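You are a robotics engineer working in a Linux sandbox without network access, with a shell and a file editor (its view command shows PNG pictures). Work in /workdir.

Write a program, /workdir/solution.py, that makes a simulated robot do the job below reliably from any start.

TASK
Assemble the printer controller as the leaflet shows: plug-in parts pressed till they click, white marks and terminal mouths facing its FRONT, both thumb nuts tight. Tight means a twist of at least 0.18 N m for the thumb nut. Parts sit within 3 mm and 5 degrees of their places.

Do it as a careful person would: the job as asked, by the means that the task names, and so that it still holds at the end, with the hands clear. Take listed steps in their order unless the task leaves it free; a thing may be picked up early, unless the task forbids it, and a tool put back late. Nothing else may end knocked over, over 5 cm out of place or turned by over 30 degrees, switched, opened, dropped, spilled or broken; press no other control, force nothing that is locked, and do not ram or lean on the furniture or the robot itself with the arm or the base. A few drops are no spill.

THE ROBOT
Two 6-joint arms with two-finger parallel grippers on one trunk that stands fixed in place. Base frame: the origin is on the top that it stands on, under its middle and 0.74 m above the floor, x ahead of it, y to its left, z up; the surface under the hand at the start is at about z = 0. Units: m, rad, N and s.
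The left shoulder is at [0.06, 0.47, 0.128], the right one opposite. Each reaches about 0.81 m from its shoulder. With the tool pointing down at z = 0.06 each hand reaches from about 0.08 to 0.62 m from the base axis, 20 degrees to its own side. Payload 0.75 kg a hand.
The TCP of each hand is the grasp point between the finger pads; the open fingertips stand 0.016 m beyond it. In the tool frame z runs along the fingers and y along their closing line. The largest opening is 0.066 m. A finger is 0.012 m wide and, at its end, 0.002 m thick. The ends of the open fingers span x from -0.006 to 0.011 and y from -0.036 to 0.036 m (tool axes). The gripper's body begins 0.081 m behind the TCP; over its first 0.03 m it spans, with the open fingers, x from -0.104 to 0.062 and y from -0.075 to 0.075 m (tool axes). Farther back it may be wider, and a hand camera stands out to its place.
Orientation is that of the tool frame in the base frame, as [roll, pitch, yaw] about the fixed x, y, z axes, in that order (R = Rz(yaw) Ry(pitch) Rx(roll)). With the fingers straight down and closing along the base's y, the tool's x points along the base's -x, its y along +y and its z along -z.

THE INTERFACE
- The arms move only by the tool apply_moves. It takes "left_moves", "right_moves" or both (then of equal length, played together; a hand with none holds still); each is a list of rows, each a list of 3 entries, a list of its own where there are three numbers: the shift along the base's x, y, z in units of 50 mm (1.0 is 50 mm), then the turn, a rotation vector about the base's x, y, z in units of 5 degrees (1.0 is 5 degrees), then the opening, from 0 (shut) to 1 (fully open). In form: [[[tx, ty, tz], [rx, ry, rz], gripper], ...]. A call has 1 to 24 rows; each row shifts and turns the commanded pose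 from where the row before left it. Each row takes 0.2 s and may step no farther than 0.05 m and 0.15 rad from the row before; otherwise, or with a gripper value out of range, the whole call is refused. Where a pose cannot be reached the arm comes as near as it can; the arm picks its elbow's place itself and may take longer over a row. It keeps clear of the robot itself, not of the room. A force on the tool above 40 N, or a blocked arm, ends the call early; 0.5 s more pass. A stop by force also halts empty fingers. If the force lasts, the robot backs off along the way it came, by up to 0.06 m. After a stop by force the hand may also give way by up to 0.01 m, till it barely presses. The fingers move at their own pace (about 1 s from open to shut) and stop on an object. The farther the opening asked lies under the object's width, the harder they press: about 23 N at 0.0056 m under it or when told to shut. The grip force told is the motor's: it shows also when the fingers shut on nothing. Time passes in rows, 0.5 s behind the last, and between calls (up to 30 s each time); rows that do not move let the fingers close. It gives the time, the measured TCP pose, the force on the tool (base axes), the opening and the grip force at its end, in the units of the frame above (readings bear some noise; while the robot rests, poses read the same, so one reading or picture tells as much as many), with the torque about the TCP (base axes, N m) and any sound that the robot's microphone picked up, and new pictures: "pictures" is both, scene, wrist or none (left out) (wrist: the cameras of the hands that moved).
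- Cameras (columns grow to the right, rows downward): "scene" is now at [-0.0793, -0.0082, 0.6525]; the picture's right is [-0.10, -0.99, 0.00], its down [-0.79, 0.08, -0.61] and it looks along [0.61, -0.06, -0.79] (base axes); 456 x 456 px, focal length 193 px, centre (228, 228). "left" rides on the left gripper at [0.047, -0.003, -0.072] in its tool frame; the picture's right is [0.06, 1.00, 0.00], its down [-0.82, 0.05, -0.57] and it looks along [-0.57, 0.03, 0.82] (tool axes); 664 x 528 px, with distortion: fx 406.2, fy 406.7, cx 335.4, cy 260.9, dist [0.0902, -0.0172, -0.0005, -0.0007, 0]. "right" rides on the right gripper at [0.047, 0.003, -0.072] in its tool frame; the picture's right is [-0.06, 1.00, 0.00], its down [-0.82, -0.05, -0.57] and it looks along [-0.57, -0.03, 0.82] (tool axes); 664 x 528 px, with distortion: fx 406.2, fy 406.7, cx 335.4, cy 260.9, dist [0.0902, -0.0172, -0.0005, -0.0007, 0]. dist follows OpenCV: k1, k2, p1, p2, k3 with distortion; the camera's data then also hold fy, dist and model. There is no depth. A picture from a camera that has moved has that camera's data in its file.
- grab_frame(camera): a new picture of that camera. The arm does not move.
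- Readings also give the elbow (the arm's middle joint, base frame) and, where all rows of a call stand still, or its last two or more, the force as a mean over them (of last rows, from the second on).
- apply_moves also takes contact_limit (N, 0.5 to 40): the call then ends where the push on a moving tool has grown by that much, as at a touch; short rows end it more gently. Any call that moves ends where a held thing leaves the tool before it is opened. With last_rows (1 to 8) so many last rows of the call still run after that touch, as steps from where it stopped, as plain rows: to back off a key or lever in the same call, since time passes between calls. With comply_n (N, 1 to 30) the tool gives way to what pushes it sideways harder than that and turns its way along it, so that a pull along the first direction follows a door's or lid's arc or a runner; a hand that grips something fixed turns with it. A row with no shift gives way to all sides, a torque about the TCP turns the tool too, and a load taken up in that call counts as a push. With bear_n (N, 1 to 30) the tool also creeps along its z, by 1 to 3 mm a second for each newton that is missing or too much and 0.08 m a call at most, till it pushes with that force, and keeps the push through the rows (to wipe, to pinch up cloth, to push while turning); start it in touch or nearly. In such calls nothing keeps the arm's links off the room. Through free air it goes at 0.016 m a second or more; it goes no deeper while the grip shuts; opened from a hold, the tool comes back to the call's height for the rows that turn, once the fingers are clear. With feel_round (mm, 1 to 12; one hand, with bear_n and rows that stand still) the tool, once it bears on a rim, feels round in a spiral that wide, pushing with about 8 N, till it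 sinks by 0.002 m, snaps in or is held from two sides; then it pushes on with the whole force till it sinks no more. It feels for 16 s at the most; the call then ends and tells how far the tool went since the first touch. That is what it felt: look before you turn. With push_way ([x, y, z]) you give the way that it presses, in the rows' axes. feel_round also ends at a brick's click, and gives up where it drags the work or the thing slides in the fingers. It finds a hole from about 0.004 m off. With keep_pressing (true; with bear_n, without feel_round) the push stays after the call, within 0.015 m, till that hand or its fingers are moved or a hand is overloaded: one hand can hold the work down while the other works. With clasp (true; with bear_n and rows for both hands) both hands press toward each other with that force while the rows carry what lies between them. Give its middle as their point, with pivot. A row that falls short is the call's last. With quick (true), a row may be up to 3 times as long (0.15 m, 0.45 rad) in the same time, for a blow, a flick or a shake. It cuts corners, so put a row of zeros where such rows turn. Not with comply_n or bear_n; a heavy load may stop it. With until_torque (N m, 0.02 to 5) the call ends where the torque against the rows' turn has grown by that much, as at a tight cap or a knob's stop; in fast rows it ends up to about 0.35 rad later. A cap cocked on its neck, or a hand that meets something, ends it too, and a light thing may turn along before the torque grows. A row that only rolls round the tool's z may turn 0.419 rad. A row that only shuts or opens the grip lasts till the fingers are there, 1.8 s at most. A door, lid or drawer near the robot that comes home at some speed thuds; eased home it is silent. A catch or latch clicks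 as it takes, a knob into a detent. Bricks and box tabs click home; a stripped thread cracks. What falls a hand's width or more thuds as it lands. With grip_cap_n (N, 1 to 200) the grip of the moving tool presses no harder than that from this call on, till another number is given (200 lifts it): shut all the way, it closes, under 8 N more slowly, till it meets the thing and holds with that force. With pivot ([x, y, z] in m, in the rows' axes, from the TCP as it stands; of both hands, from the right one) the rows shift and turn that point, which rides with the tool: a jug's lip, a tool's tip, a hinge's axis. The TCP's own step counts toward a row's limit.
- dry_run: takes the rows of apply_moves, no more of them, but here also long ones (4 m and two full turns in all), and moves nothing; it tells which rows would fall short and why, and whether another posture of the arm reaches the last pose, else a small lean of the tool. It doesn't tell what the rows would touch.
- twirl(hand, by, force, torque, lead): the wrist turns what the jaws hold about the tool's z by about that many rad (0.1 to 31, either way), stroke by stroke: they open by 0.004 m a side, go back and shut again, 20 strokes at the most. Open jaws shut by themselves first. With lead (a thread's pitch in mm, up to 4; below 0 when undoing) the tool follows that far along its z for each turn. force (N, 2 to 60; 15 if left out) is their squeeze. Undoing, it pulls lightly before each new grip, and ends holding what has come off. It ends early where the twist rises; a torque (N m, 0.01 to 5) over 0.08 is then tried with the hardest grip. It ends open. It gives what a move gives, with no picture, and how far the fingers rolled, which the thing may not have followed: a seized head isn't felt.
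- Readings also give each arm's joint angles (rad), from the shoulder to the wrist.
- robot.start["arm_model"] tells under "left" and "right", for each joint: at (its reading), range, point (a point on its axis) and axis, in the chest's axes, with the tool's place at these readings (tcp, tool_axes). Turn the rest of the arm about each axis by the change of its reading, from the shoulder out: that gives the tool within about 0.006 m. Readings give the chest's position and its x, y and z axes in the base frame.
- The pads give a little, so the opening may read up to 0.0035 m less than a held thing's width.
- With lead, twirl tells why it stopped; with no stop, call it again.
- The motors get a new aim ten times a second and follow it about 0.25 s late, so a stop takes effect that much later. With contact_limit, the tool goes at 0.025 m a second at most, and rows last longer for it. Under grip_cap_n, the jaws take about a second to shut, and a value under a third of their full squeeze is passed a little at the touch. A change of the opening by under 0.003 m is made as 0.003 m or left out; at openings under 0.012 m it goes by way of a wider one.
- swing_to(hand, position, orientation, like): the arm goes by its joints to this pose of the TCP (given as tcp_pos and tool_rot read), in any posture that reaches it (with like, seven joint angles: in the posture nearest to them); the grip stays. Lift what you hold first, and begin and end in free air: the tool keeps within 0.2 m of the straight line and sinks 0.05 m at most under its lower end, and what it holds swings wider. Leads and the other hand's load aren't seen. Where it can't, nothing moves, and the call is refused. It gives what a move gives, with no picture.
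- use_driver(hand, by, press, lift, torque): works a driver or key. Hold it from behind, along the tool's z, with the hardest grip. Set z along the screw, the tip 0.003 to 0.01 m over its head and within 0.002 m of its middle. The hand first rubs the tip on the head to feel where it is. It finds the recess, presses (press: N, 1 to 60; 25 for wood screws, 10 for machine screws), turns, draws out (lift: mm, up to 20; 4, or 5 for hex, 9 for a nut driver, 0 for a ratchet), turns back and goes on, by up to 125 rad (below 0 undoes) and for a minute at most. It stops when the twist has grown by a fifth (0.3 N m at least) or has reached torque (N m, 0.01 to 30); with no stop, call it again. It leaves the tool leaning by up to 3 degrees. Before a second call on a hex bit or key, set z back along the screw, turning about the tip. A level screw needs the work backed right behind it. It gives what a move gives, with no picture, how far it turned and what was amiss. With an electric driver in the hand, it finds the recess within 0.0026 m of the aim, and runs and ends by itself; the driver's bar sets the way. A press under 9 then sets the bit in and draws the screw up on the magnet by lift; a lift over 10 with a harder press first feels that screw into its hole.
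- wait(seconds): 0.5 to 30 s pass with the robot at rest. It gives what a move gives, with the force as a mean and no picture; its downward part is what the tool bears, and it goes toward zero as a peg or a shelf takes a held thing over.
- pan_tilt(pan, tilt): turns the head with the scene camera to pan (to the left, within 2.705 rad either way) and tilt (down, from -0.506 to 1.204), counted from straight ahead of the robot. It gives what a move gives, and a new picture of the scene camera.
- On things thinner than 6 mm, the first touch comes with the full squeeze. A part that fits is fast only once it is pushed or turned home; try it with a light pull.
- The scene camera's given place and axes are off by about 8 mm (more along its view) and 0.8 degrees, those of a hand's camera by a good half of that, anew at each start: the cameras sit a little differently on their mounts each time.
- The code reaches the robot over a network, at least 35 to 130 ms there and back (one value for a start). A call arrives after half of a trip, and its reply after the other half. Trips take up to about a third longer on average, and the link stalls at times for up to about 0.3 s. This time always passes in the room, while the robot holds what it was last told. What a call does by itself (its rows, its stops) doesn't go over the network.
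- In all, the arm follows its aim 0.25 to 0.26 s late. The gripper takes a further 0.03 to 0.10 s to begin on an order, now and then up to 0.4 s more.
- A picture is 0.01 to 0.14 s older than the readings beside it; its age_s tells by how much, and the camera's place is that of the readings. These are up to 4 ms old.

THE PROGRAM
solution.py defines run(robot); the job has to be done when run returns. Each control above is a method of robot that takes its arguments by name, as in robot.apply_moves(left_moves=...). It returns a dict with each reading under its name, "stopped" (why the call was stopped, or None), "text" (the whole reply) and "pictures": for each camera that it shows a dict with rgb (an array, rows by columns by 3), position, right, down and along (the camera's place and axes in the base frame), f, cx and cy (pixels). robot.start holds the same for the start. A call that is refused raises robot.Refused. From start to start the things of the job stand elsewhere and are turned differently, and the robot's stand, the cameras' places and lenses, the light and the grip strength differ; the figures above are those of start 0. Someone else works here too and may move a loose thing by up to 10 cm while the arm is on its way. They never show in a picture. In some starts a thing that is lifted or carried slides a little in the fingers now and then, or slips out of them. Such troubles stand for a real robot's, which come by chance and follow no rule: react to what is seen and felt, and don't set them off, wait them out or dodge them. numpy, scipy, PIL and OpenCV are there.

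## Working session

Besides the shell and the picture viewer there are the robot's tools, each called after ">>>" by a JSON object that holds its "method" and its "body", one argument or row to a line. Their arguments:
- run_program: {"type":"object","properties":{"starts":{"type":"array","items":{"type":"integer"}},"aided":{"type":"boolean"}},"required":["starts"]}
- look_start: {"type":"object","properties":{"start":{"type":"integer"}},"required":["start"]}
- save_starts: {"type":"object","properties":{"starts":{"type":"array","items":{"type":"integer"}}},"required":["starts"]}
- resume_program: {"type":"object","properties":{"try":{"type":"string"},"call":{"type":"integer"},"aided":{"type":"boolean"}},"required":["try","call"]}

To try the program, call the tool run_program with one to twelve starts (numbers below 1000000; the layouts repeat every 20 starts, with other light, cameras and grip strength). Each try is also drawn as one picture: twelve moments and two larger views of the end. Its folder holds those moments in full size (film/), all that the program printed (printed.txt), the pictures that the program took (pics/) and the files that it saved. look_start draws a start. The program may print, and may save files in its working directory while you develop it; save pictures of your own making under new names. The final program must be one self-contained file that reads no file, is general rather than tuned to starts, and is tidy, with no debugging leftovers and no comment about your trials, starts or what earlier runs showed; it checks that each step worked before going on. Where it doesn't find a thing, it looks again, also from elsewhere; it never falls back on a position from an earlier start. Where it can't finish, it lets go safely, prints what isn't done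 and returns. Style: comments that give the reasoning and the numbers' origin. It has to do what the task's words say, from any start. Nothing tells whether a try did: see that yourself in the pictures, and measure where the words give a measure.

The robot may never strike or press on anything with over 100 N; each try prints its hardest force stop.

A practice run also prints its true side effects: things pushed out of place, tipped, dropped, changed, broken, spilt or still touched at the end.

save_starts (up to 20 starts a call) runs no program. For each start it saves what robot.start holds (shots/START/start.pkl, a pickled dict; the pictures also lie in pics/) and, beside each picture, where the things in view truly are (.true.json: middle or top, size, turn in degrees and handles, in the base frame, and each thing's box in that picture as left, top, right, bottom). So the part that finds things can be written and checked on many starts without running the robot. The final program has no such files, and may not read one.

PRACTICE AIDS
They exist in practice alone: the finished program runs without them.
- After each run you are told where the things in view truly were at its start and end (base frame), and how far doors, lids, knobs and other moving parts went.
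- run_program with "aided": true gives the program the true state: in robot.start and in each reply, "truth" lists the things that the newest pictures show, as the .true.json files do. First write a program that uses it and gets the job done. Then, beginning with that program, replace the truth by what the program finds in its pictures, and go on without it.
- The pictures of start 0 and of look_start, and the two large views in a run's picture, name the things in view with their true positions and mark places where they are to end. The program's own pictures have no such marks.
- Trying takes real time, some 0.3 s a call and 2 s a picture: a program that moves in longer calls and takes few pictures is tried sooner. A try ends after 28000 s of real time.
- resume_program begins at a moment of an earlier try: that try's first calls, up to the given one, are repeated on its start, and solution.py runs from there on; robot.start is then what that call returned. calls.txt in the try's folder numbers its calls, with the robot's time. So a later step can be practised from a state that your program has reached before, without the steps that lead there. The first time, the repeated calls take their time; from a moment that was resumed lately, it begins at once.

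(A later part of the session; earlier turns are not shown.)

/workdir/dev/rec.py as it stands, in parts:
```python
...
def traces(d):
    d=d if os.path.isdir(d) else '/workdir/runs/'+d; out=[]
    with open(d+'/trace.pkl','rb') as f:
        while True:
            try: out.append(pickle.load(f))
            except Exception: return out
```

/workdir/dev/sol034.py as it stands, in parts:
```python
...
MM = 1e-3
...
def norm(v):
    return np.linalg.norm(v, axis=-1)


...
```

View /workdir/pics/a.png

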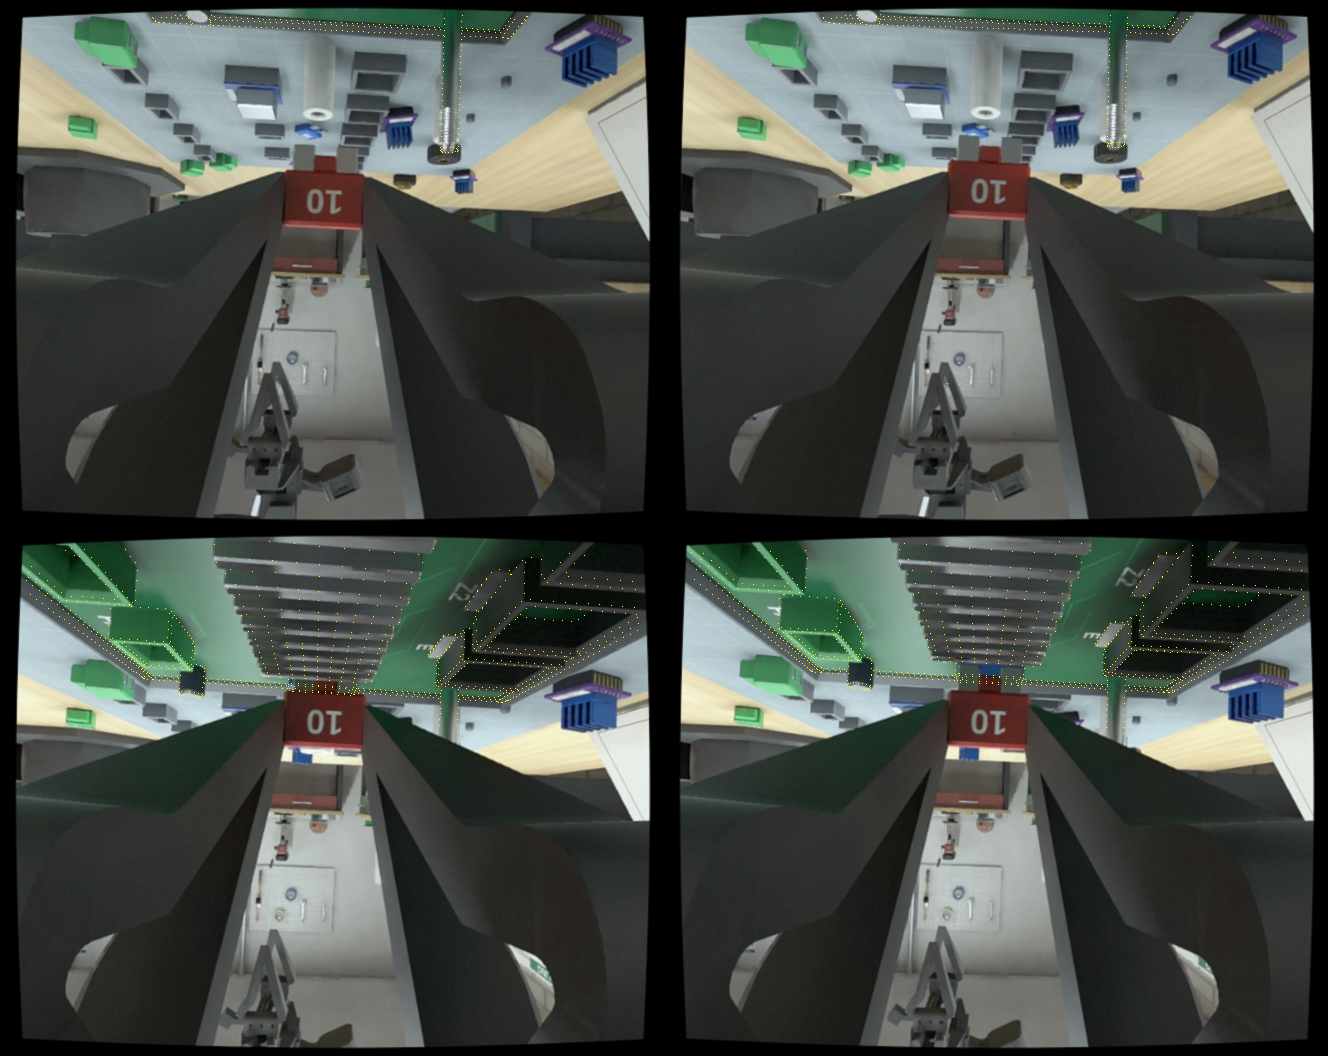

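```bash
cd /workdir/dev; cat > v20.py <<'EOF'
from lib import *
rows=[]
for d in sorted(glob.glob('/workdir/runs/03[47]*')):
    tr=traces(d); seat=None; last=None
    for t in tr:
        if t['kind']=='seat': seat=t['k']
        if t['kind']=='chassis':
            if last is None or last['n']!=t['n']: rows.append((seat,t['count'],t['agreed'],norm((t['T']-t['T0'])[:3,3])/MM))
            last=t
r=np.array(rows)
for lo,hi in ((0,150),(150,300),(300,450),(450,600),(600,900),(900,1300),(1300,9999)):
    m=(r[:,1]>=lo)&(r[:,1]<hi)
    if m.any(): print(lo,hi,m.sum(),'agreed',np.percentile(r[m,2],[0,2,10,50]).round(2),'shift',np.percentile(r[m,3],[50,90,100]).round(1),'seats',sorted(set(r[m,0].astype(int).tolist())))
print(r[r[:,2]<.45].round(2).tolist())
EOF
python v20.py; python tv.py 037_start38 316 479 2>&1 | cut -c1-170 | head -80
```

```text
0 150 97 agreed [0. 0. 0. 0.] shift [0.  0.  1.2] seats [0, 13]
150 300 13 agreed [0.33 0.33 0.36 0.53] shift [1.4 3.1 3.6] seats [6, 13]
300 450 17 agreed [0.41 0.42 0.48 0.59] shift [0.8 1.7 2. ] seats [6, 12, 13, 14, 15, 17]
450 600 30 agreed [0.42 0.44 0.46 0.57] shift [0.8 1.2 1.4] seats [12, 13, 14, 15, 17]
600 900 110 agreed [0.42 0.43 0.5  0.6 ] shift [0.7 1.8 3.1] seats [0, 1, 2, 5, 6, 7, 8, 9, 10, 11, 12, 13, 14, 15, 16, 17]
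900 1300 192 agreed [0.2  0.42 0.51 0.59] shift [0.8 1.4 2.3] seats [0, 1, 2, 3, 4, 5, 6, 7, 8, 9, 10, 11, 12, 13, 14, 15, 16, 17]
1300 9999 446 agreed [0.2  0.45 0.54 0.62] shift [0.8 1.5 3.8] seats [1, 2, 3, 4, 5, 6, 7, 8, 9, 10, 11, 12, 13, 14, 15, 16, 17]
[[0.0, 0.0, 0.0, 0.0], [0.0, 0.0, 0.0, 0.0], [2.0, 3541.0, 0.4, 1.21], [11.0, 2894.0, 0.38, 1.61], [0.0, 0.0, 0.0, 0.0], [0.0, 0.0, 0.0, 0.0], [0.0, 0.0, 0.0, 0.0], [0.0, 0.0, 0.0, 0.0], [6.0, 2264.0, 0.2, 0.74], [6.0, 3899.0, 0.38, 1.52], [7.0, 1174.0, 0.26, 2.26], [7.0, 2213.0, 0.27, 3.81], [13.0, 656.0, 0.44, 1.52], [0.0, 0.0, 0.0, 0.0], [0.0, 0.0, 0.0, 0.0], [3.0, 4268.0, 0.34, 0.27], [6.0, 3734.0, 0.23, 1.54], [8.0, 1052.0, 0.2, 1.86], [0.0, 880.0, 0.44, 1.57], [0.0, 0.0, 0.0, 0.0], [0.0, 0.0, 0.0, 0.0], [6.0, 289.0, 0.4, 2.02], [0.0, 0.0, 0.0, 0.0], [0.0, 0.0, 0.0, 0.0], [2.0, 1369.0, 0.28, 2.52], [0.0, 890.0, 0.42, 1.58], [0.0, 0.0, 0.0, 0.0], [0.0, 0.0, 0.0, 0.0], [2.0, 1181.0, 0.43, 1.28], [3.0, 3357.0, 0.41, 1.46], [0.0, 0.0, 0.0, 0.0], [0.0, 0.0, 0.0, 0.0], [0.0, 0.0, 0.0, 0.0], [0.0, 0.0, 0.0, 0.0], [0.0, 0.0, 0.0, 0.0], [0.0, 0.0, 0.0, 0.0], [0.0, 0.0, 0.0, 0.0], [0.0, 0.0, 0.0, 0.0], [0.0, 0.0, 0.0, 0.0], [0.0, 0.0, 0.0, 0.0], [0.0, 0.0, 0.0, 0.0], [0.0, 0.0, 0.0, 0.0], [0.0, 0.0, 0.0, 0.0], [0.0, 0.0, 0.0, 0.0], [0.0, 0.0, 0.0, 0.0], [0.0, 0.0, 0.0, 0.0], [0.0, 0.0, 0.0, 0.0], [0.0, 0.0, 0.0, 0.0], [0.0, 0.0, 0.0, 0.0], [0.0, 0.0, 0.0, 0.0], [0.0, 0.0, 0.0, 0.0], [0.0, 0.0, 0.0, 0.0], [0.0, 0.0, 0.0, 0.0], [0.0, 0.0, 0.0, 0.0], [0.0, 0.0, 0.0, 0.0], [0.0, 0.0, 0.0, 0.0], [0.0, 0.0, 0.0, 0.0], [0.0, 0.0, 0.0, 0.0], [0.0, 0.0, 0.0, 0.0], [0.0, 0.0, 0.0, 0.0], [0.0, 0.0, 0.0, 0.0], [0.0, 0.0, 0.0, 0.0], [0.0, 0.0, 0.0, 0.0], [0.0, 0.0, 0.0, 0.0], [0.0, 0.0, 0.0, 0.0], [0.0, 0.0, 0.0, 0.0], [0.0, 0.0, 0.0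, 0.0], [0.0, 0.0, 0.0, 0.0], [0.0, 0.0, 0.0, 0.0], [0.0, 0.0, 0.0, 0.0], [0.0, 0.0, 0.0, 0.0], [0.0, 0.0, 0.0, 0.0], [0.0, 0.0, 0.0, 0.0], [0.0, 0.0, 0.0, 0.0], [0.0, 0.0, 0.0, 0.0], [0.0, 0.0, 0.0, 0.0], [0.0, 0.0, 0.0, 0.0], [0.0, 0.0, 0.0, 0.0], [0.0, 0.0, 0.0, 0.0], [0.0, 0.0, 0.0, 0.0], [0.0, 0.0, 0.0, 0.0], [0.0, 0.0, 0.0, 0.0], [0.0, 0.0, 0.0, 0.0], [0.0, 0.0, 0.0, 0.0], [0.0, 0.0, 0.0, 0.0], [0.0, 0.0, 0.0, 0.0], [0.0, 0.0, 0.0, 0.0], [0.0, 0.0, 0.0, 0.0], [0.0, 0.0, 0.0, 0.0], [13.0, 98.0, 0.21, 1.17], [0.0, 0.0, 0.0, 0.0], [0.0, 0.0, 0.0, 0.0], [17.0, 441.0, 0.44, 0.94], [0.0, 0.0, 0.0, 0.0], [0.0, 0.0, 0.0, 0.0], [0.0, 0.0, 0.0, 0.0], [0.0, 0.0, 0.0, 0.0], [6.0, 355.0, 0.41, 0.84], [6.0, 904.0, 0.41, 1.34], [13.0, 581.0, 0.42, 1.24], [0.0, 847.0, 0.43, 1.65], [0.0, 0.0, 0.0, 0.0], [0.0, 0.0, 0.0, 0.0], [0.0, 0.0, 0.0, 0.0], [0.0, 0.0, 0.0, 0.0], [0.0, 0.0, 0.0, 0.0], [0.0, 0.0, 0.0, 0.0], [0.0, 0.0, 0.0, 0.0], [0.0, 0.0, 0.0, 0.0], [0.0, 0.0, 0.0, 0.0], [0.0, 0.0, 0.0, 0.0], [0.0, 879.0, 0.42, 1.78], [0.0, 0.0, 0.0, 0.0], [0.0, 0.0, 0.0, 0.0], [6.0, 254.0, 0.35, 3.6], [6.0, 251.0, 0.33, 3.37], [6.0, 946.0, 0.45, 0.92], [0.0, 0.0, 0.0, 0.0], [0.0, 0.0, 0.0, 0.0], [0.0, 0.0, 0.0, 0.0], [0.0, 0.0, 0.0, 0.0], [0.0, 0.0, 0.0, 0.0], [6.0, 952.0, 0.39, 0.92]]
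316 ckpt 3 679.6
316 seat 7 blue fuse
322 stock 3 blue 466,-311,13 t90 w1.02 a0.65 l0.4
322 move blue fuse right final cost 6.0 tilt 90 lean 38/53 w 18.5 gap 3.5 tip [-1  0 14] y [0 1 0] z [ 0.8  0.  -0.6]
325 before [-0.1 -0.0 0.0 | 0 -0 0] a 0.05 n 153 
325 trouble the blue fuse is not where it was
332 level ('tilt', np.float64(0.2213)) ('agreed', np.float64(0.6915))
350 stock 5 moto 508,-257,10 t62 w0.31 a0.78 l0.3; moto 374,-241,13 t0 w0.73 a0.81 l0.3; blue 447,-287,13 t90 w1.13 a0.87 l0.4; thum 464,-364,9 t49 w0.45 a0.74 l0.2; thum
356 stock 3 blue 447,-287,13 t91 w1.05 a0.78 l0.4; thum 444,-258,10 t0 w0.76 a0.64 l0.7
356 move blue fuse right via cost 8.5 tilt 91 lean 7/6 w 18.5 gap 3.5 tip [-1  0 13] y [0 1 0] z [-1.   0.   0.1]
359 before [0.0 -0.1 0.1 | 0 -0 0] a 0.75 n 178 
363 gripped 18.0 of 18.5 [0.4 0.  0.5]
366 held [-0.1 0.0 -0.2 | 0 -0 -0] a 0.76 n 119 w 18.0 near 0.74
368 held [-0.1 0.0 -0.2 | 0 -0 -0] a 0.91 n 109 w 18.0 near 0.60
380 stock 3 blue 229,-105,12 t90 w1.00 a0.72 l0.4
380 move blue fuse right final cost 6.0 tilt 90 lean 38/53 w 18.5 gap 3.5 tip [ 1  0 14] y [ 0 -1  0] z [-0.8  0.  -0.6]
386 before [-0.2 -0.2 -0.1 | -0 0 0] a 0.59 n 179 
391 gripped 17.7 of 18.5 [-0.8  0.  -0.2]
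394 held [-0.0 0.2 0.0 | -0 0 0] a 0.78 n 125 w 17.7 near 0.75
397 held [-0.4 -0.0 1.4 | -0 -6 0] a 0.58 n 128 w 17.7 near 0.59
407 held [2.8 0.0 1.0 | -0 0 0] a 0.63 n 137 w 17.7 near 0.56
413 blocked ('owed', array([ 0.01, -0.  ,  0.01])) ('gap', array([ 0.  , -0.  ,  0.  , -0.  , -0.01, -0.01]))
415 held [0.1 0.0 0.0 | 0 -0 -0] a 0.67 n 137 w 17.7 near 0.55
425 hover [0.4 0.4 8.0 | -0 -0 0] 
427 borne [-1.1 2.0 5.9 | 0 1 -0] 
428 borne [-1.2 2.2 3.6 | 0 1 -2] the right tool went since the first touch: [-0.0001, -0.0001, -0.0027]
437 result [-0.3 -0.5 -0.3 | -3 -9 -1] a 0.56 col 23
437 move blue fuse right final cost 0.1 tilt 9 lean 9/0 w 5.4 gap 3.5 tip [ 0 -2  9] y [-1  0  0] z [ 0.  0. -1.]
441 before [0.2 0.2 0.1 | -0 0 0] a 0.34 n 115 
441 trouble the blue fuse is not where it was
446 level ('tilt', np.float64(0.1935)) ('agreed', np.float64(0.6966))
455 result [-0.5 0.3 3.6 | 1 -14 -0] a 0.77 col 74
455 move blue fuse right final cost 0.2 tilt 14 lean 14/0 w 5.4 gap 3.5 tip [ 0 -2  9] y [1 0 0] z [ 0.  0. -1.]
459 before [0.5 -0.1 -0.2 | 0 0 0] a 0.38 n 110 
464 gripped 4.3 of 5.4 [ 0.7  0.  -1. ]
465 righted [-1.1 0.9 3.9 | 0 -0 0] 
466 pressed [-2.0 1.0 -0.3 | 1 1 0] heard: snap
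478 result [-1.6 1.1 -0.6 | 3 7 -2] a 0.64 col 30
479 ckpt 4 1029.9
479 seat 13 pillar
```

```bash
cd /workdir/src; cat a_math.py b_solid.py c_models.py
```

```text
import copy
import functools

import cv2
import numpy as np
from scipy.optimize import least_squares
from scipy.spatial import ConvexHull, cKDTree
from scipy.spatial.transform import Rotation

MM = 1e-3
DEG = np.pi / 180
X, Y, Z = np.eye(3)


# ------------------------------------------------------------------ poses
# A pose is a 4 x 4 matrix; most helpers also take stacks of them.

def rot(vector):
    vector = np.array(vector, float)
    return Rotation.from_rotvec(vector.reshape(-1, 3)).as_matrix().reshape(vector.shape + (3,))


def rotvec(R):
    return Rotation.from_matrix(np.array(R).reshape(-1, 3, 3)).as_rotvec().reshape(R.shape[:-1])


def about(axis, angle):
    return rot(np.multiply.outer(angle, axis))


def pose(R=np.eye(3), p=(0, 0, 0)):
    T = np.zeros(np.broadcast_shapes(np.shape(R)[:-2], np.shape(p)[:-1]) + (4, 4))
    T[..., :3, :3], T[..., :3, 3], T[..., 3, 3] = R, p, 1
    return T


def inv(T):
    Rt = np.swapaxes(T[..., :3, :3], -1, -2)
    return pose(Rt, -(Rt @ T[..., :3, 3:])[..., 0])


def app(T, points):
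    return np.asarray(points) @ np.swapaxes(T[..., :3, :3], -1, -2) + (
        T[:3, 3] if T.ndim == 2 else T[..., None, :3, 3])


def shifted(T, by):
    return pose(p=by) @ T


def flat(x, y, z, yaw):
    return pose(about(Z, yaw), (x, y, z))


def yaw_of(T):
    return np.arctan2(T[1, 0], T[0, 0])


def norm(v):
    return np.linalg.norm(v, axis=-1)


def unit(v):
    return v / np.maximum(norm(v), 1e-12)[..., None]


def angle(a, b):
    return np.arccos(np.clip(np.sum(unit(a) * unit(b), -1), -1, 1))


def turn_onto(a, b):
    """The smallest rotation that takes direction a to direction b."""
    return rot(unit(np.cross(a, b + 1e-9 * (X + Y))) * angle(a, b)[..., None])


def blend(A, B, shares):
    """Poses on the straight way from A to B."""
    shares = np.asarray(shares, float)[:, None]
    turn = rotvec(B[:3, :3] @ A[:3, :3].T)
    return pose(rot(shares * turn) @ A[:3, :3], A[:3, 3] + shares * (B[:3, 3] - A[:3, 3]))


# ------------------------------------------------------------- kinematics
# Both arms are the same chain, Rz Ry Ry Rz Ry Rz; lengths and ranges are
# those of robot.start["arm_model"].
SHOULDER = {"left": np.array([.06, .47, .128]), "right": np.array([.06, -.47, .128])}
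UPPER_ARM, FOREARM, HAND = np.array([.05955, 0, .3]), .3, .1998
# The ranges are narrowed by 0.08 rad, and keep away from the straight elbow and the straight wrist.
Q_LOW = np.array([-2.97, -1.73, .7, -1.9, .3, -2.97])
Q_HIGH = np.array([2.97, 1.14, 3.02, 1.9, 2.12, 2.97])
DOWN = about(Y, np.pi)


def chain(side, q):
    """Tool pose, joint axes and a point on each axis."""
    R, axes = np.eye(3), []
    frames = []
    for j, axis in enumerate((Z, Y, Y, Z, Y, Z)):
        R = R @ about(axis, q[..., j])
        frames.append(R)
        axes.append(R @ axis)
    elbow = SHOULDER[side] + frames[1] @ UPPER_ARM
    wrist = elbow + FOREARM * axes[3]
    points = np.broadcast_arrays(SHOULDER[side], SHOULDER[side], elbow, wrist, wrist, wrist)
    return pose(R, wrist + HAND * axes[5]), np.stack(axes, -2), np.stack(points, -2)


def fk(side, q):
    return chain(side, q)[0]


def jacobian(side, q, point=(0, 0, 0)):
    T, axes, points = chain(side, q)
    return np.vstack([np.cross(axes, app(T, point) - points).T, axes.T])


def ik(side, T):
    """Joint angles with the elbow up and the wrist bent down; beyond reach the arm is straight."""
    w = T[..., :3, 3] - HAND * T[..., :3, 2] - SHOULDER[side]
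    upper, crank = norm(UPPER_ARM), np.arctan2(UPPER_ARM[0], UPPER_ARM[2])
    cos = (norm(w) ** 2 - upper ** 2 - FOREARM ** 2) / (2 * upper * FOREARM)
    bend = np.arccos(np.clip(cos, -1, 1))
    q1 = np.arctan2(w[..., 1], w[..., 0])
    lift = np.arctan2(norm(w[..., :2]), w[..., 2]) - np.arctan2(
        FOREARM * np.sin(bend), upper + FOREARM * np.cos(bend))
    W = about(Y, -lift - bend) @ about(Z, -q1) @ T[..., :3, :3]
    return np.stack([q1, lift - crank, bend + crank, np.arctan2(W[..., 1, 2], W[..., 0, 2]),
                     np.arccos(np.clip(W[..., 2, 2], -1, 1)),
                     np.arctan2(W[..., 2, 1], -W[..., 2, 0])], -1)


# ----------------------------------------------------------------- solids
# Every thing is a union of convex pieces, each of one material. Pieces are
# given in mm as a lower and an upper outline, both anticlockwise.
ANY, BLUE, PURPLE, GREEN, RED, BRASS, DARK, WHITE, GREY, HIDDEN = range(10)


def loft(lower, upper, material, smooth=False):
    return np.array(lower, float), np.array(upper, float), material, smooth


def outline(x0, x1, y0, y1, z):
    return [(x0, y0, z), (x1, y0, z), (x1, y1, z), (x0, y1, z)]


def oblong(x, y, wide, deep, z):
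    return outline(x - wide / 2, x + wide / 2, y - deep / 2, y + deep / 2, z)


def block(x, y, wide, deep, z0, z1, material):
    return loft(oblong(x, y, wide, deep, z0), oblong(x, y, wide, deep, z1), material)


def rod(x, y, width, z0, z1, material, top=None, sides=16):
    a = np.arange(sides) * 2 * np.pi / sides
    rings = [np.c_[x + r * np.cos(a), y + r * np.sin(a), np.full(sides, z)]
             for r, z in ((width * .505, z0), ((top or width) * .505, z1))]
    return loft(*rings, material, smooth=sides > 8)


def walls(x, y, wide, deep, thick, z0, z1, material):
    return ([block(x + s * (wide - thick) / 2, y, thick, deep, z0, z1, material) for s in (-1, 1)]
            + [block(x, y + s * (deep - thick) / 2, wide, thick, z0, z1, material) for s in (-1, 1)])


def moved(pieces, T):
    return [(app(T, lo * MM) / MM, app(T, hi * MM) / MM, material, smooth) for lo, hi, material, smooth in pieces]


class Solid:
    """Pieces made ready for ray casting and for comparing their edges with a picture.

    The scenery hides them and lies behind them, but its own edges are not looked for.
    """

    def __init__(self, pieces, step=1.0, scenery=()):
        self.pieces, own_faces = pieces, sum(len(piece[0]) + 2 for piece in pieces)
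        pieces = [*pieces, *scenery]
        normals, anchors, materials, ends, sides, soft, rows = [], [], [], [], [], [], []
        for lo, hi, material, smooth in pieces:
            n, first = len(lo), len(materials)
            k, lo_next, hi_next = first + np.arange(n), np.roll(lo, -1, 0), np.roll(hi, -1, 0)
            up = np.cross(lo[1] - lo[0], lo[2] - lo[1])
            normals += [np.cross(lo_next - lo, hi - lo), [-up, up]]
            anchors += [lo, [lo[0], hi[0]]]
            materials += [material] * (n + 2)
            rows.append(first + np.minimum(np.arange(18), n + 1))
            ends += [np.stack(pair, 1) for pair in ((lo, lo_next), (hi, hi_next), (lo, hi))]
            sides += [np.c_[k, np.full(n, first + n)], np.c_[k, np.full(n, first + n + 1)],
                      np.c_[k, np.roll(k, 1)]]
            soft += [False] * 2 * n + [smooth] * n
        self.normals = unit(np.vstack(normals))
        self.offsets = np.sum(self.normals * np.vstack(anchors), 1) * MM
        self.materials = np.array(materials + [ANY])      # face -1 is the background
        self.faces_of = np.array(rows)
        self.corners = np.vstack([np.vstack(p[:2]) for p in pieces]) * MM
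        self.starts = np.cumsum([0] + [2 * len(p[0]) for p in pieces[:-1]])
        self.middle = (self.corners.min(0) + self.corners.max(0)) / 2
        self.radius = norm(self.corners - self.middle).max()
        ends, sides = np.vstack(ends) * MM, np.vstack(sides)
        along = ends[:, 1] - ends[:, 0]
        sought = (sides[:, 0] < own_faces) & (self.materials[sides[:, 0]] != HIDDEN)
        counts = np.round(norm(along) / (step * MM)).astype(int) * sought
        self.edge = np.repeat(np.arange(len(ends)), counts)
        self.share = np.concatenate([(np.arange(c) + .5) / max(c, 1) for c in counts])
        self.ends = ends
        self.points = ends[self.edge, 0] + along[self.edge] * self.share[:, None]
        self.tangents = unit(along)[self.edge]
        self.sides, self.soft = sides[self.edge], np.array(soft)[self.edge]

    def gaps(self, M):
        """Below zero for the faces that look toward the camera; M is solid to camera."""
        gap = self.offsets + self.normals @ M[:3, :3].T @ M[:3, 3]
        return np.where(abs(gap) < 1e-7, 1e-7, gap)

    def cast(self, M, rays):
        """Depth and face where each ray (x, y, 1) first meets the solid.

        Along a ray the inverse depth of a plane is linear in x and y; a convex
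        piece is entered at its farthest front plane, if no back plane is nearer.
        """
        gap = self.gaps(M)
        planes = (self.normals @ M[:3, :3].T / gap[:, None]).astype(np.float32)
        corners = app(M, self.corners)
        spread = (corners[:, :2] / np.maximum(corners[:, 2:], 1e-4)).astype(np.float32)
        lo, hi = np.minimum.reduceat(spread, self.starts), np.maximum.reduceat(spread, self.starts)
        x, y = rays[:, 0].astype(np.float32), rays[:, 1].astype(np.float32)
        piece, ray = np.nonzero((x >= lo[:, :1]) & (x <= hi[:, :1]) & (y >= lo[:, 1:]) & (y <= hi[:, 1:]))
        faces = self.faces_of[piece]
        near = planes[faces, 0] * x[ray, None] + planes[faces, 1] * y[ray, None] + planes[faces, 2]
        front = gap[faces] < 0
        entries = np.where(front, near, np.float32(np.inf))
        which, entry = entries.argmin(1), entries.min(1)
        hit = np.flatnonzero((entry > np.where(front, np.float32(0), near).max(1)) & np.isfinite(entry))
        hit = hit[np.argsort(entry[hit])]
        nearness, face = np.full(len(x), 1e-3), np.full(len(x), -1)
        nearness[ray[hit]], face[ray[hit]] = entry[hit], faces[hit, which[hit]]
        return 1 / nearness, face

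    def edges(self, view, M):
        """The edge points that show: index, normal in the picture, material on either side."""
        front = (self.gaps(M) < 0)[self.sides]
        i = np.flatnonzero(np.where(self.soft, front[:, 0] != front[:, 1], front.any(1)))
        P = app(M, self.points[i])
        keep = view.shows(P)
        i, P = i[keep], P[keep]
        px = view.project(P)
        normal = unit(view.project(P + 1e-4 * self.tangents[i] @ M[:3, :3].T) - px)[:, ::-1] * [1, -1]
        depth, face = self.cast(M, view.rays(np.vstack([px, px - normal, px + normal])))
        depth, face = depth.reshape(3, -1), face.reshape(3, -1)[1:]
        material = self.materials[face]
        flush = (np.sum(self.normals[face[0]] * self.normals[face[1]], 1) > .9) & (
            abs(depth[1] - depth[2]) < .012 * depth[1])
        unseen = (material[0] == material[1]) & (flush | (face < 0).all(0)) | (material == HIDDEN).any(0)
        keep = (depth[0] > P[:, 2] - .3 * MM) & ~unseen
        return i[keep], normal[keep], material[:, keep]


# ----------------------------------------------------------------- models
# The sizes (mm) are those of the parts' outlines as the cameras see them; rounded
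# edges make some up to 0.5 mm smaller than the parts. Frames: x to the right and
# y to the back as seen from the FRONT, z up.
HALF_TURN = pose(about(Z, np.pi))
KIT_TOP = 9 * MM
POCKETS = ([(155 + 46 * k, 30, 23, 25) for k in range(5)] + [(175, -35, 22, 28)]
           + [(x, -35, 9, 21) for x in (250, 305)] + [(165 + 50 * k, -100, 20, 14) for k in range(4)])
KIT = ([block(0, 0, 740, 300, -9, 0, GREY), block(-5, -137.5, 110, 15, 0, .05, WHITE)]
       + [wall for x, y, wide, deep in POCKETS for wall in walls(x, y, wide + .3, deep + .3, 2.3, 0, 9, DARK)]
       + [rod(x, 100, 5, 0, 9, HIDDEN, sides=6) for x in (160, 210, 265, 325)]
       # The rails on which the main board and the fan bridge lie.
       + [block(x, y, 6.5, deep, 0, 10, HIDDEN) for x, y, deep in
          ((-186, -62.5, 101), (-316, -62.5, 101), (-196, 85, 41), (-306, 85, 41))])
LEAFLET = moved([block(0, 0, 426, 2, 0, 305, WHITE)], pose(about(X, -29 * DEG)))

STUDS = [(-84, 40), (84, 40)]
DRIVER_SOCKETS = [(x, 42) for x in (-54, -27, 0, 27, 54)]
TERMINAL_SOCKETS = [(x, -44) for x in (-54, -18, 18, 54)]
MODULE_SOCKET, RED_SOCKET, BLUE_SOCKET = (-66, -2), (46, -2), (74, -2)

CHASSIS = ([block(0, 0, 216, 148, 0, 6, DARK)] + walls(0, 0, 200, 132.3, 3.3, 6, 16.5, DARK)
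           + [block(0, y, 186, 7.2, 6, 13, DARK) for y in (-54.6, 0, 54.6)]
           + [rod(*stud, 13.1, 6, 13, BRASS, sides=6) for stud in STUDS]
           + [rod(*stud, 5.6, 13, 65, GREY) for stud in STUDS])


def mark(x, y, wide, deep, z):
    return block(x, y, wide, deep, z, z + .05, WHITE)


def fins(y, count, pitch, thick, deep, z0, z1, z2, material):
    """A heat sink: its base reaches from z0 to z1, its fins up to z2."""
    return [block(0, y, (count - 1) * pitch + thick, deep, z0, z1, material)] + [
        block((k - (count - 1) / 2) * pitch, y, thick, deep, z1, z2, material) for k in range(count)]


# The main board's origin lies in its top face.
BOARD = ([block(0, 0, 192, 124, -2, 0, GREEN), block(-35, -3, 14.4, 14.4, 0, .6, DARK)]
         + [wall for socket in DRIVER_SOCKETS for wall in walls(*socket, 22, 23.8, 2, 0, 7, DARK)]
         + [mark(x, 28.3, 14.4, 3.6, 0) for x, _ in DRIVER_SOCKETS]
         + walls(*MODULE_SOCKET, 20.8, 26.8, 2, 0, 7, DARK) + [mark(-66, -17, 14.4, 3.6, 0)]
         + walls(*RED_SOCKET, 8.2, 20, 1.8, 0, 7.5, RED) + walls(*BLUE_SOCKET, 8.2, 20, 1.8, 0, 7.5, BLUE)
         + [wall for socket in TERMINAL_SOCKETS for wall in walls(*socket, 19.2, 13.1, 1.8, 0, 7.5, GREEN)]
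         + [rod(*stud, 7.3, 0, .05, GREY) for stud in STUDS] + [rod(x, -44, 7, 0, 9, DARK) for x in (-84, 84)]
         + fins(-3.1, 9, 4.3, 1.8, 17.8, 0, 4.6, 22, GREY))
HEAT_SINK_TOP = np.array([0, -3.1, 22]) * MM
BRIDGE = ([block(0, 0, 192, 44, 0, 4, RED), block(0, 0, 40, 40, 4, 16, DARK), rod(0, 0, 13.5, 4, 16.05, GREY)]
          + [rod(x, 0, 7.5, 0, 4.05, GREY) for x, _ in STUDS])
LANDMARKS = {"kit": Solid(KIT, 2.5), "chassis": Solid(CHASSIS, 2.5), "board": Solid(BOARD, 2), "bridge": Solid(BRIDGE, 1.5)}

# The small parts have their origin in the middle of their lower end.
DRIVER_SHAPE = ([block(0, 0, 17, 19, 0, 6, DARK), block(0, 0, 21.1, 24.9, 6, 7.7, PURPLE), mark(0, -10.3, 14.3, 4, 7.7)]
                + fins(1.4, 5, 3.18, 1.45, 14.7, 7.7, 11, 20.3, BLUE))
MODULE_SHAPE = [block(0, 0, 16, 22, 0, 6, DARK), block(0, 0, 22, 28.9, 6, 7.7, BLUE), mark(0, -12.4, 14.2, 4, 7.7),
                block(0, 1.85, 17.5, 19.8, 7.7, 17.2, GREY)]
TERMINAL_SHAPE = ([block(0, 0, 17.55, 12.7, 6.75, 21.2, GREEN), block(0, 0, 13.75, 7.6, 0, 6.75, GREEN)]
                  + [block(x, -6.35, 5, .1, 10.8, 16.4, DARK) for x in (-4.2, 4.2)]
                  + [rod(x, 0, 5.05, 20, 21.75, GREY) for x in (-4.2, 4.2)])
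PILLAR_SHAPE = [rod(0, 0, 14, 0, 34, WHITE), rod(0, 0, 6.6, -.05, 34.05, GREY)]
NUT_SHAPE = [rod(0, 0, 25.4, 5, 15, DARK), rod(0, 0, 14, 0, 5, BRASS), rod(0, 0, 9.1, 5, 15.05, BRASS),
             rod(0, 0, 6.2, -.1, 15.1, GREY)]


def fuse_shape(colour):
    return [block(0, 0, 5.4, 18.55, 6.35, 18.55, colour), block(0, 0, 2.3, 5.2, 2.35, 6.35, colour)] + [
        block(0, y, 1, 4.85, 0, 6.35, GREY) for y in (-5, 5)]


def finger_section(z, width):
    """A finger's cross-section at the tool's z: it widens from its tip toward the slide."""
    back = 16 - z
    return outline(-1.6 - .366 * back, 8.5 + .172 * back,
                   width / 2 + .1 * back, width / 2 + 1.5 + .52 * back, z)


def fingers(width):
    """Both fingers in the tool frame at this opening (mm). Only their ends have clear edges."""
    a = np.arange(16) * np.pi / 8
    ring = np.c_[15.5 + 9.5 * np.cos(a), np.full(16, width / 2), -43 - 9.5 * np.sin(a)]
    one = [loft(finger_section(-24, width), finger_section(16, width), DARK),
           loft(finger_section(-62, width), finger_section(-24, width), HIDDEN),
           loft(ring + [0, 5, 0], ring + [0, 60, 0], HIDDEN, True),
           block(-2, width / 2 + 38, 50, 60, -64, -46, HIDDEN)]
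    return one + [(lo[::-1] * [1, -1, 1], hi[::-1] * [1, -1, 1], m, s) for lo, hi, m, s in one]
```

```bash
cd /workdir/src; cat d_view.py e_overview.py
```

```text
# --------------------------------------------------------------- pictures

def ramp(value, lo, hi):
    return np.clip((value - lo) / (hi - lo), 0, 1)


def tint_of(colours):
    """Brightness, and the tint as red against green and blue against yellow."""
    r, g, b = np.moveaxis(colours, -1, 0)
    light = (r + g + b) / 3
    return light, np.stack([r - g, b - (r + g) / 2], -1) / (3 * light[..., None] + .12)


def likeness(colours):
    """How well each colour fits each material, from 0 to 1, along a new last axis.

    Colours are in units of the kit board's own colour, which takes out the
    camera's cast and gain. Shading then changes only the brightness, and glare
    or blur only the saturation, so the coloured materials go by their hue.
    """
    light, shade = tint_of(colours)
    u, v = np.moveaxis(shade, -1, 0)
    strength, hue = np.hypot(u, v), np.arctan2(v, u) / DEG

    def tint(middle, half, least):
        off = abs((hue - middle + 180) % 360 - 180)
        return ramp(strength, .5 * least, 1.4 * least) * ramp(off, half + 7, half - 7)

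    plain = ramp(strength, .2, .1)
    nothing = np.zeros_like(light)
    return np.stack([nothing, tint(108, 24, .14), tint(54, 28, .11), tint(205, 38, .1), tint(-33, 18, .26),
                     tint(-64, 14, .22), plain * ramp(light, .75, .35),
                     ramp(strength, .12, .06) * ramp(light, .9, 1.3), ramp(strength, .1, .04), nothing], -1)


class View:
    """An undistorted picture with the camera's pose and the pixels that nothing hides."""
    lens_maps = {}

    def __init__(self, picture, T, white=(160, 160, 160)):
        self.T, self.white = T, np.float32(white)
        self.f = np.array([picture["f"], picture.get("fy", picture["f"])])
        self.c = np.array([picture["cx"], picture["cy"]])
        rgb = np.ascontiguousarray(picture["rgb"][..., :3])
        self.size = np.array(rgb.shape[1::-1])
        lens = (*self.f, *self.c, *picture.get("dist", (0, 0, 0, 0)))
        if lens not in self.lens_maps:
            K = np.array([[lens[0], 0, lens[2]], [0, lens[1], lens[3]], [0, 0, 1]])
            self.lens_maps[lens] = cv2.initUndistortRectifyMap(
                K, np.array(lens[4:], float), None, K, rgb.shape[1::-1], cv2.CV_32FC2)[0]
        source = self.lens_maps[lens]
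        self.rgb = cv2.GaussianBlur(cv2.remap(rgb, source, None, cv2.INTER_CUBIC), (0, 0), .6)
        self.free = self.lit = ((source > 4) & (source < self.size - 5)).all(2).astype(np.uint8)

    def project(self, P):
        return P[..., :2] / np.maximum(P[..., 2:], 1e-4) * self.f + self.c

    def pixels(self, world_points):
        return self.project(app(inv(self.T), world_points))

    def rays(self, px):
        return np.concatenate([(px - self.c) / self.f, np.ones(px.shape[:-1] + (1,))], -1)

    def at(self, image, px):
        u, v = np.moveaxis(np.clip(px + .5, 0, self.size - 1).astype(int), -1, 0)
        return image[v, u]

    def is_free(self, px):
        return self.at(self.free, px) > 0

    def shows(self, P):
        return (P[..., 2] > .015) & self.is_free(self.project(P))

    def colours(self, px):
        count = px[..., 0].size
        grid = np.resize(np.float32(px).reshape(-1, 2), (count // 1024 + 1, 1024, 2))
        found = cv2.remap(self.rgb, grid, None, cv2.INTER_LINEAR).reshape(-1, 3)[:count]
        return found.reshape(px.shape[:-1] + (3,)) / self.white

    def cover(self, pieces, M, margin=3):
        """Mask of the pixels that these pieces cover, with a margin in pixels."""
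        mask = np.zeros_like(self.free)
        for lo, hi, _, _ in pieces:
            P = app(M, np.vstack([lo, hi]) * MM)
            ahead = P[:, 2] > .01
            if ahead.any():
                a, b = P[ahead][:, None], P[~ahead][None]
                cuts = a + (b - a) * ((a[..., 2:] - .01) / (a[..., 2:] - b[..., 2:]))
                px = self.project(np.vstack([P[ahead], cuts.reshape(-1, 3)]))
                cv2.fillConvexPoly(mask, cv2.convexHull(np.int32(np.round(px))), 1)
        return cv2.dilate(mask, cv2.getStructuringElement(cv2.MORPH_ELLIPSE, (2 * margin + 1,) * 2))

    def hide(self, pieces, M, margin=3):
        self.free = self.free & (1 - self.cover(pieces, M, margin))

    def creases(self):
        """Every edge in the picture, strong or faint, as a complex number of size up to 1.

        Its angle is twice that of the edge's normal, so it does not matter which side is the brighter.
        """
        tones = np.sqrt(self.rgb / self.white + .02)
        slope = (cv2.Sobel(tones, -1, 1, 0) + 1j * cv2.Sobel(tones, -1, 0, 1)) / 8
        twice = np.sum(slope ** 2, -1)
        size = np.sqrt(abs(twice)) + 1e-6
        return twice / cv2.dilate(size, np.ones((5, 5))) ** 2 * ramp(size, .004, .016) * self.free


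def seek_edges(view, px, normal, material, reach):
    """How far along its normal each expected edge lies in the picture, and how sure that is.

    Of the steps in colour within reach, the one is taken whose two sides look
    most like the materials that belong there. Otherwise the close edges of a
    socket's wall or of a fin would all settle on the same strong step.
    """
    steps = np.arange(-reach - 2, reach + 3)
    line = px[:, None] + steps[None, :, None] * normal[:, None]
    colours, rows = view.colours(line), np.arange(len(px))
    fits = likeness(colours)
    first, second = fits[rows, :, material[0]], fits[rows, :, material[1]]
    lead = first - second
    gate = .15 + (lead[:, :-4] + lead[:, 1:-3] - lead[:, 3:-1] - lead[:, 4:]) / 2
    crease = (material[0] == material[1]) & (material[0] != ANY) & (material[0] < DARK)
    gate[crease] = .4 * np.minimum(first[crease, :-4], first[crease, 4:])
    slope = norm(colours[:, 2:] - colours[:, :-2]) / 2
    left, middle, right = slope[:, :-2], slope[:, 1:-1], slope[:, 2:]
    merit = (middle >= left) * (middle > right) * view.is_free(line[:, 2:-2]) * np.sqrt(middle) * gate
    best = (merit * np.exp(-(steps[2:-2] / reach) ** 2)).argmax(1)
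    left, middle, right, merit = (a[rows, best] for a in (left, middle, right, merit))
    fine = np.clip(.5 * (left - right) / np.minimum(left - 2 * middle + right, -1e-6), -.5, .5)
    return best - reach + fine, ramp(middle, .015, .06) * ramp(merit, 0, .1)


def nudge(T, step, pivot):
    """T shifted by step[:3] and turned by step[3:] about the pivot."""
    R = rot(step[3:])
    return pose(R, pivot - R @ pivot + step[:3]) @ T


def gap_between(T, T0, pivot):
    """The step that nudges T0 into T."""
    D = T @ inv(T0)
    return np.concatenate([(D[..., :3, :3] @ pivot[..., None])[..., 0] + D[..., :3, 3] - pivot,
                           rotvec(D[..., :3, :3])], -1)


class Fit:
    """The pose at which a solid's edges lie on those of one or more pictures.

    leeway tells how far (m, rad) it may well be from the first guess, or from the
    expected pose; it holds the pose in the ways that the pictures leave open. T is the result, agreed
    the share of edge points found within a pixel and count their number, and
    firmness the information on a nudge about pivot.
    """

    def __init__(self, solid, views, T, reaches=(6, 4, 3, 2), leeway=(.01, .3), pivot=None, expected=None):
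        self.T, self.agreed, self.count = T, 0., 0
        self.pivot = app(T, solid.middle) if pivot is None else pivot
        self.firmness = np.zeros((6, 6))
        hold = np.repeat(leeway, 6 // len(leeway)) ** -2.
        for reach in reaches:
            found = [self.match(solid, view, reach) for view in views]
            found = [f for f in found if f is not None]
            if not found:
                return
            for scale in (.5, .33, .25):
                misses, J, sure = (np.concatenate(a) for a in zip(*(self.misses(*f[:-1]) for f in found)))
                # Neighbouring points share their errors: each counts like a miss of 2 pixels.
                weight = sure / (1 + (misses / max(.7, scale * reach)) ** 2) ** 2 / 4
                self.firmness = J.T @ (J * weight[:, None])
                pull = J.T @ (weight * misses) - hold * gap_between(self.T, T if expected is None else expected, self.pivot)
                self.T = nudge(self.T, np.linalg.solve(self.firmness + np.diag(hold), pull), self.pivot)
            # A crease within one material may well be too faint to see; it counts only where it shows.
            due = (sure > .2) | np.concatenate([f[-1] for f in found])
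            self.count = due.sum()
            self.agreed = np.sum((abs(misses) < 1) & (sure > .2)) / max(self.count, 1)

    @property
    def merit(self):
        return self.count * (2 * self.agreed - 1)

    def match(self, solid, view, reach):
        M = inv(view.T) @ self.T
        i, normal, material = solid.edges(view, M)
        if len(i) < 8:
            return None
        px = view.project(app(M, solid.points[i]))
        off, sure = seek_edges(view, px, normal, material, reach)
        return view, solid.points[i], normal, px + off[:, None] * normal, sure, material[0] != material[1]

    def misses(self, view, points, normal, target, sure):
        world = app(self.T, points)
        P = app(inv(view.T), world)
        slope = normal * view.f / P[:, 2:]
        slope = np.c_[slope, -np.sum(slope * P[:, :2], 1) / P[:, 2]] @ view.T[:3, :3].T
        return (np.sum((target - view.project(P)) * normal, 1),
                np.c_[slope, np.cross(world - self.pivot, slope)], sure)


def grid(*axes):
    return np.stack(np.meshgrid(*axes, indexing="ij"), -1).reshape(-1, len(axes))


def best_changes(view, things, changes, count=1):
    """Of many changes to the camera frame, those under which the things' colours fall into place.

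    things are pairs of a solid and its pose. The test is a coarse one, made a
    few pixels to either side of each edge, to bring Fit within its reach.
    """
    points, normals, materials = [], [], []
    for solid, T in things:
        M = inv(view.T) @ T
        i, normal, material = solid.edges(view, M)
        keep = material[0] != material[1]
        points.append(app(M, solid.points[i[keep]]))
        normals.append(normal[keep])
        materials.append(material.T[keep])
    points, normals, materials = np.vstack(points), np.vstack(normals), np.vstack(materials)
    if len(points) < 20:
        return []
    few = np.linspace(0, len(points) - 1, min(len(points), 250)).astype(int)
    points, normals, (a, b) = points[few], normals[few], materials[few].T
    fits = likeness(cv2.GaussianBlur(view.rgb, (0, 0), 1.5)[::2, ::2] / view.white) * view.free[::2, ::2, None]
    scores = []
    for some in np.array_split(changes, len(changes) // 1000 + 1):
        px, score = view.project(app(some, points)), 0
        for side in (-1, 1):
            u, v = np.moveaxis(np.clip(px + 3 * side * normals, 0, view.size - 1).astype(int) // 2, -1, 0)
            score = score + side * (fits[v, u, b] - fits[v, u, a]).mean(1)
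        scores.append(score)
    scores, best = np.concatenate(scores), []
    probe = view.project(app(changes, points[::50]))
    for _ in range(count):
        k = scores.argmax()
        best.append(changes[k])
        scores[norm(probe - probe[k]).max(1) < 15] = -9
    return best


# --------------------------------------------------------------- overview
CELL = 4 * MM       # about one pixel of the head camera
TABLE_X, TABLE_Y = np.arange(0, .8, CELL), np.arange(-.64, .64, CELL)


def given_pose(picture):
    u, _, v = np.linalg.svd(np.array([picture["right"], picture["down"], picture["along"]]).T)
    return pose(u @ v, picture["position"])


def bare_colour(colours):
    """The kit board's own colour among pixels on it: the things on it are darker."""
    light = colours.min(1)
    low, high = np.percentile(light, [55, 90])
    return np.float32(np.median(colours[(light >= low) & (light <= high)], 0))


def laid_flat(view, z):
    return view.colours(view.pixels(grid(TABLE_X, TABLE_Y, [z]))).reshape(len(TABLE_X), -1, 3)


def oblong_in(match, wide, deep, z):
    """Merit and pose of the oblong that has the most of the match inside and the least round it."""
    half = int(np.hypot(wide, deep) / 2 * MM / CELL) + 5
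    steps, tried = np.arange(-half, half + 1) * CELL / MM, []
    spots = grid(steps, steps).reshape(len(steps), -1, 2)
    for yaw in np.arange(-180, 0, 2) * DEG:
        out = (abs(spots @ about(Z, yaw)[:2, :2]) - [wide / 2, deep / 2]).max(-1)
        inside, rim = ramp(out, 2, -2), ramp(out, -2, 2) * (out < 16)
        merit = cv2.filter2D(np.float32(match), -1, inside / inside.sum() - rim / rim.sum(),
                             borderType=cv2.BORDER_CONSTANT)
        i, j = np.unravel_index(merit.argmax(), merit.shape)
        tried.append((merit[i, j], TABLE_X[i], TABLE_Y[j], yaw))
    merit, x, y, yaw = max(tried)
    return merit, flat(x, y, z, yaw)


def overview(picture):
    """Rough poses of the large things from the head camera, or None; half turns are left open."""
    near, tried = (TABLE_X[:, None] < .56) & (abs(TABLE_Y) < .46), []
    for farther in (-.04, -.02, 0, .02, .04):       # the camera's place is least sure along its view
        view = View(picture, given_pose(picture) @ pose(p=farther * Z))
        colours = laid_flat(view, KIT_TOP)
        tint = colours / (colours.sum(2, keepdims=True) + .05)
        # About half of what lies within reach is wooden table, the warmer half.
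        warmth = tint[..., 0] - tint[..., 2]
        table = np.median(tint[near & (warmth > np.percentile(warmth[near], 60))], 0)
        tried.append((*oblong_in(ramp(norm(tint - table), .03, .06), 740, 300, KIT_TOP), view, colours))
    merit, kit, view, colours = max(tried, key=lambda t: t[0])
    out = (abs(app(inv(kit), grid(TABLE_X, TABLE_Y, [0]))[:, :2]) - [.37, .15]).max(1).reshape(near.shape)
    view.white = view.white * bare_colour(colours[out < 0])
    view.T = kit @ inv(Fit(Solid(KIT[:1], 4), [view], kit, (4, 3, 2), (.01, .02)).T) @ view.T
    fits = likeness(laid_flat(view, .02)) * (out < .08)[..., None]
    found = {"kit": (merit, kit), "chassis": oblong_in(fits[..., DARK], 216, 148, KIT_TOP),
             "board": oblong_in(fits[..., GREEN], 192, 124, .021),
             "bridge": oblong_in(fits[..., RED] + fits[..., BRASS], 192, 44, .019)}
    if min(merit for merit, _ in found.values()) < .25:
        return None
    return view, {name: T for name, (_, T) in found.items()}


def find_leaflet(view, kit):
    """The leaflet leans on the table somewhere behind the kit board."""
    solid = Solid(LEAFLET, 4)
    fits = [Fit(solid, [view], kit @ pose(p=(x, y, -KIT_TOP)), (8, 5, 3, 2), (.03, .03, 1e-5, 1e-5, 1e-5, .05))
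            for x in np.arange(-.15, .16, .03) for y in (.18, .22)]
    return max(fits, key=lambda fit: fit.agreed)
```

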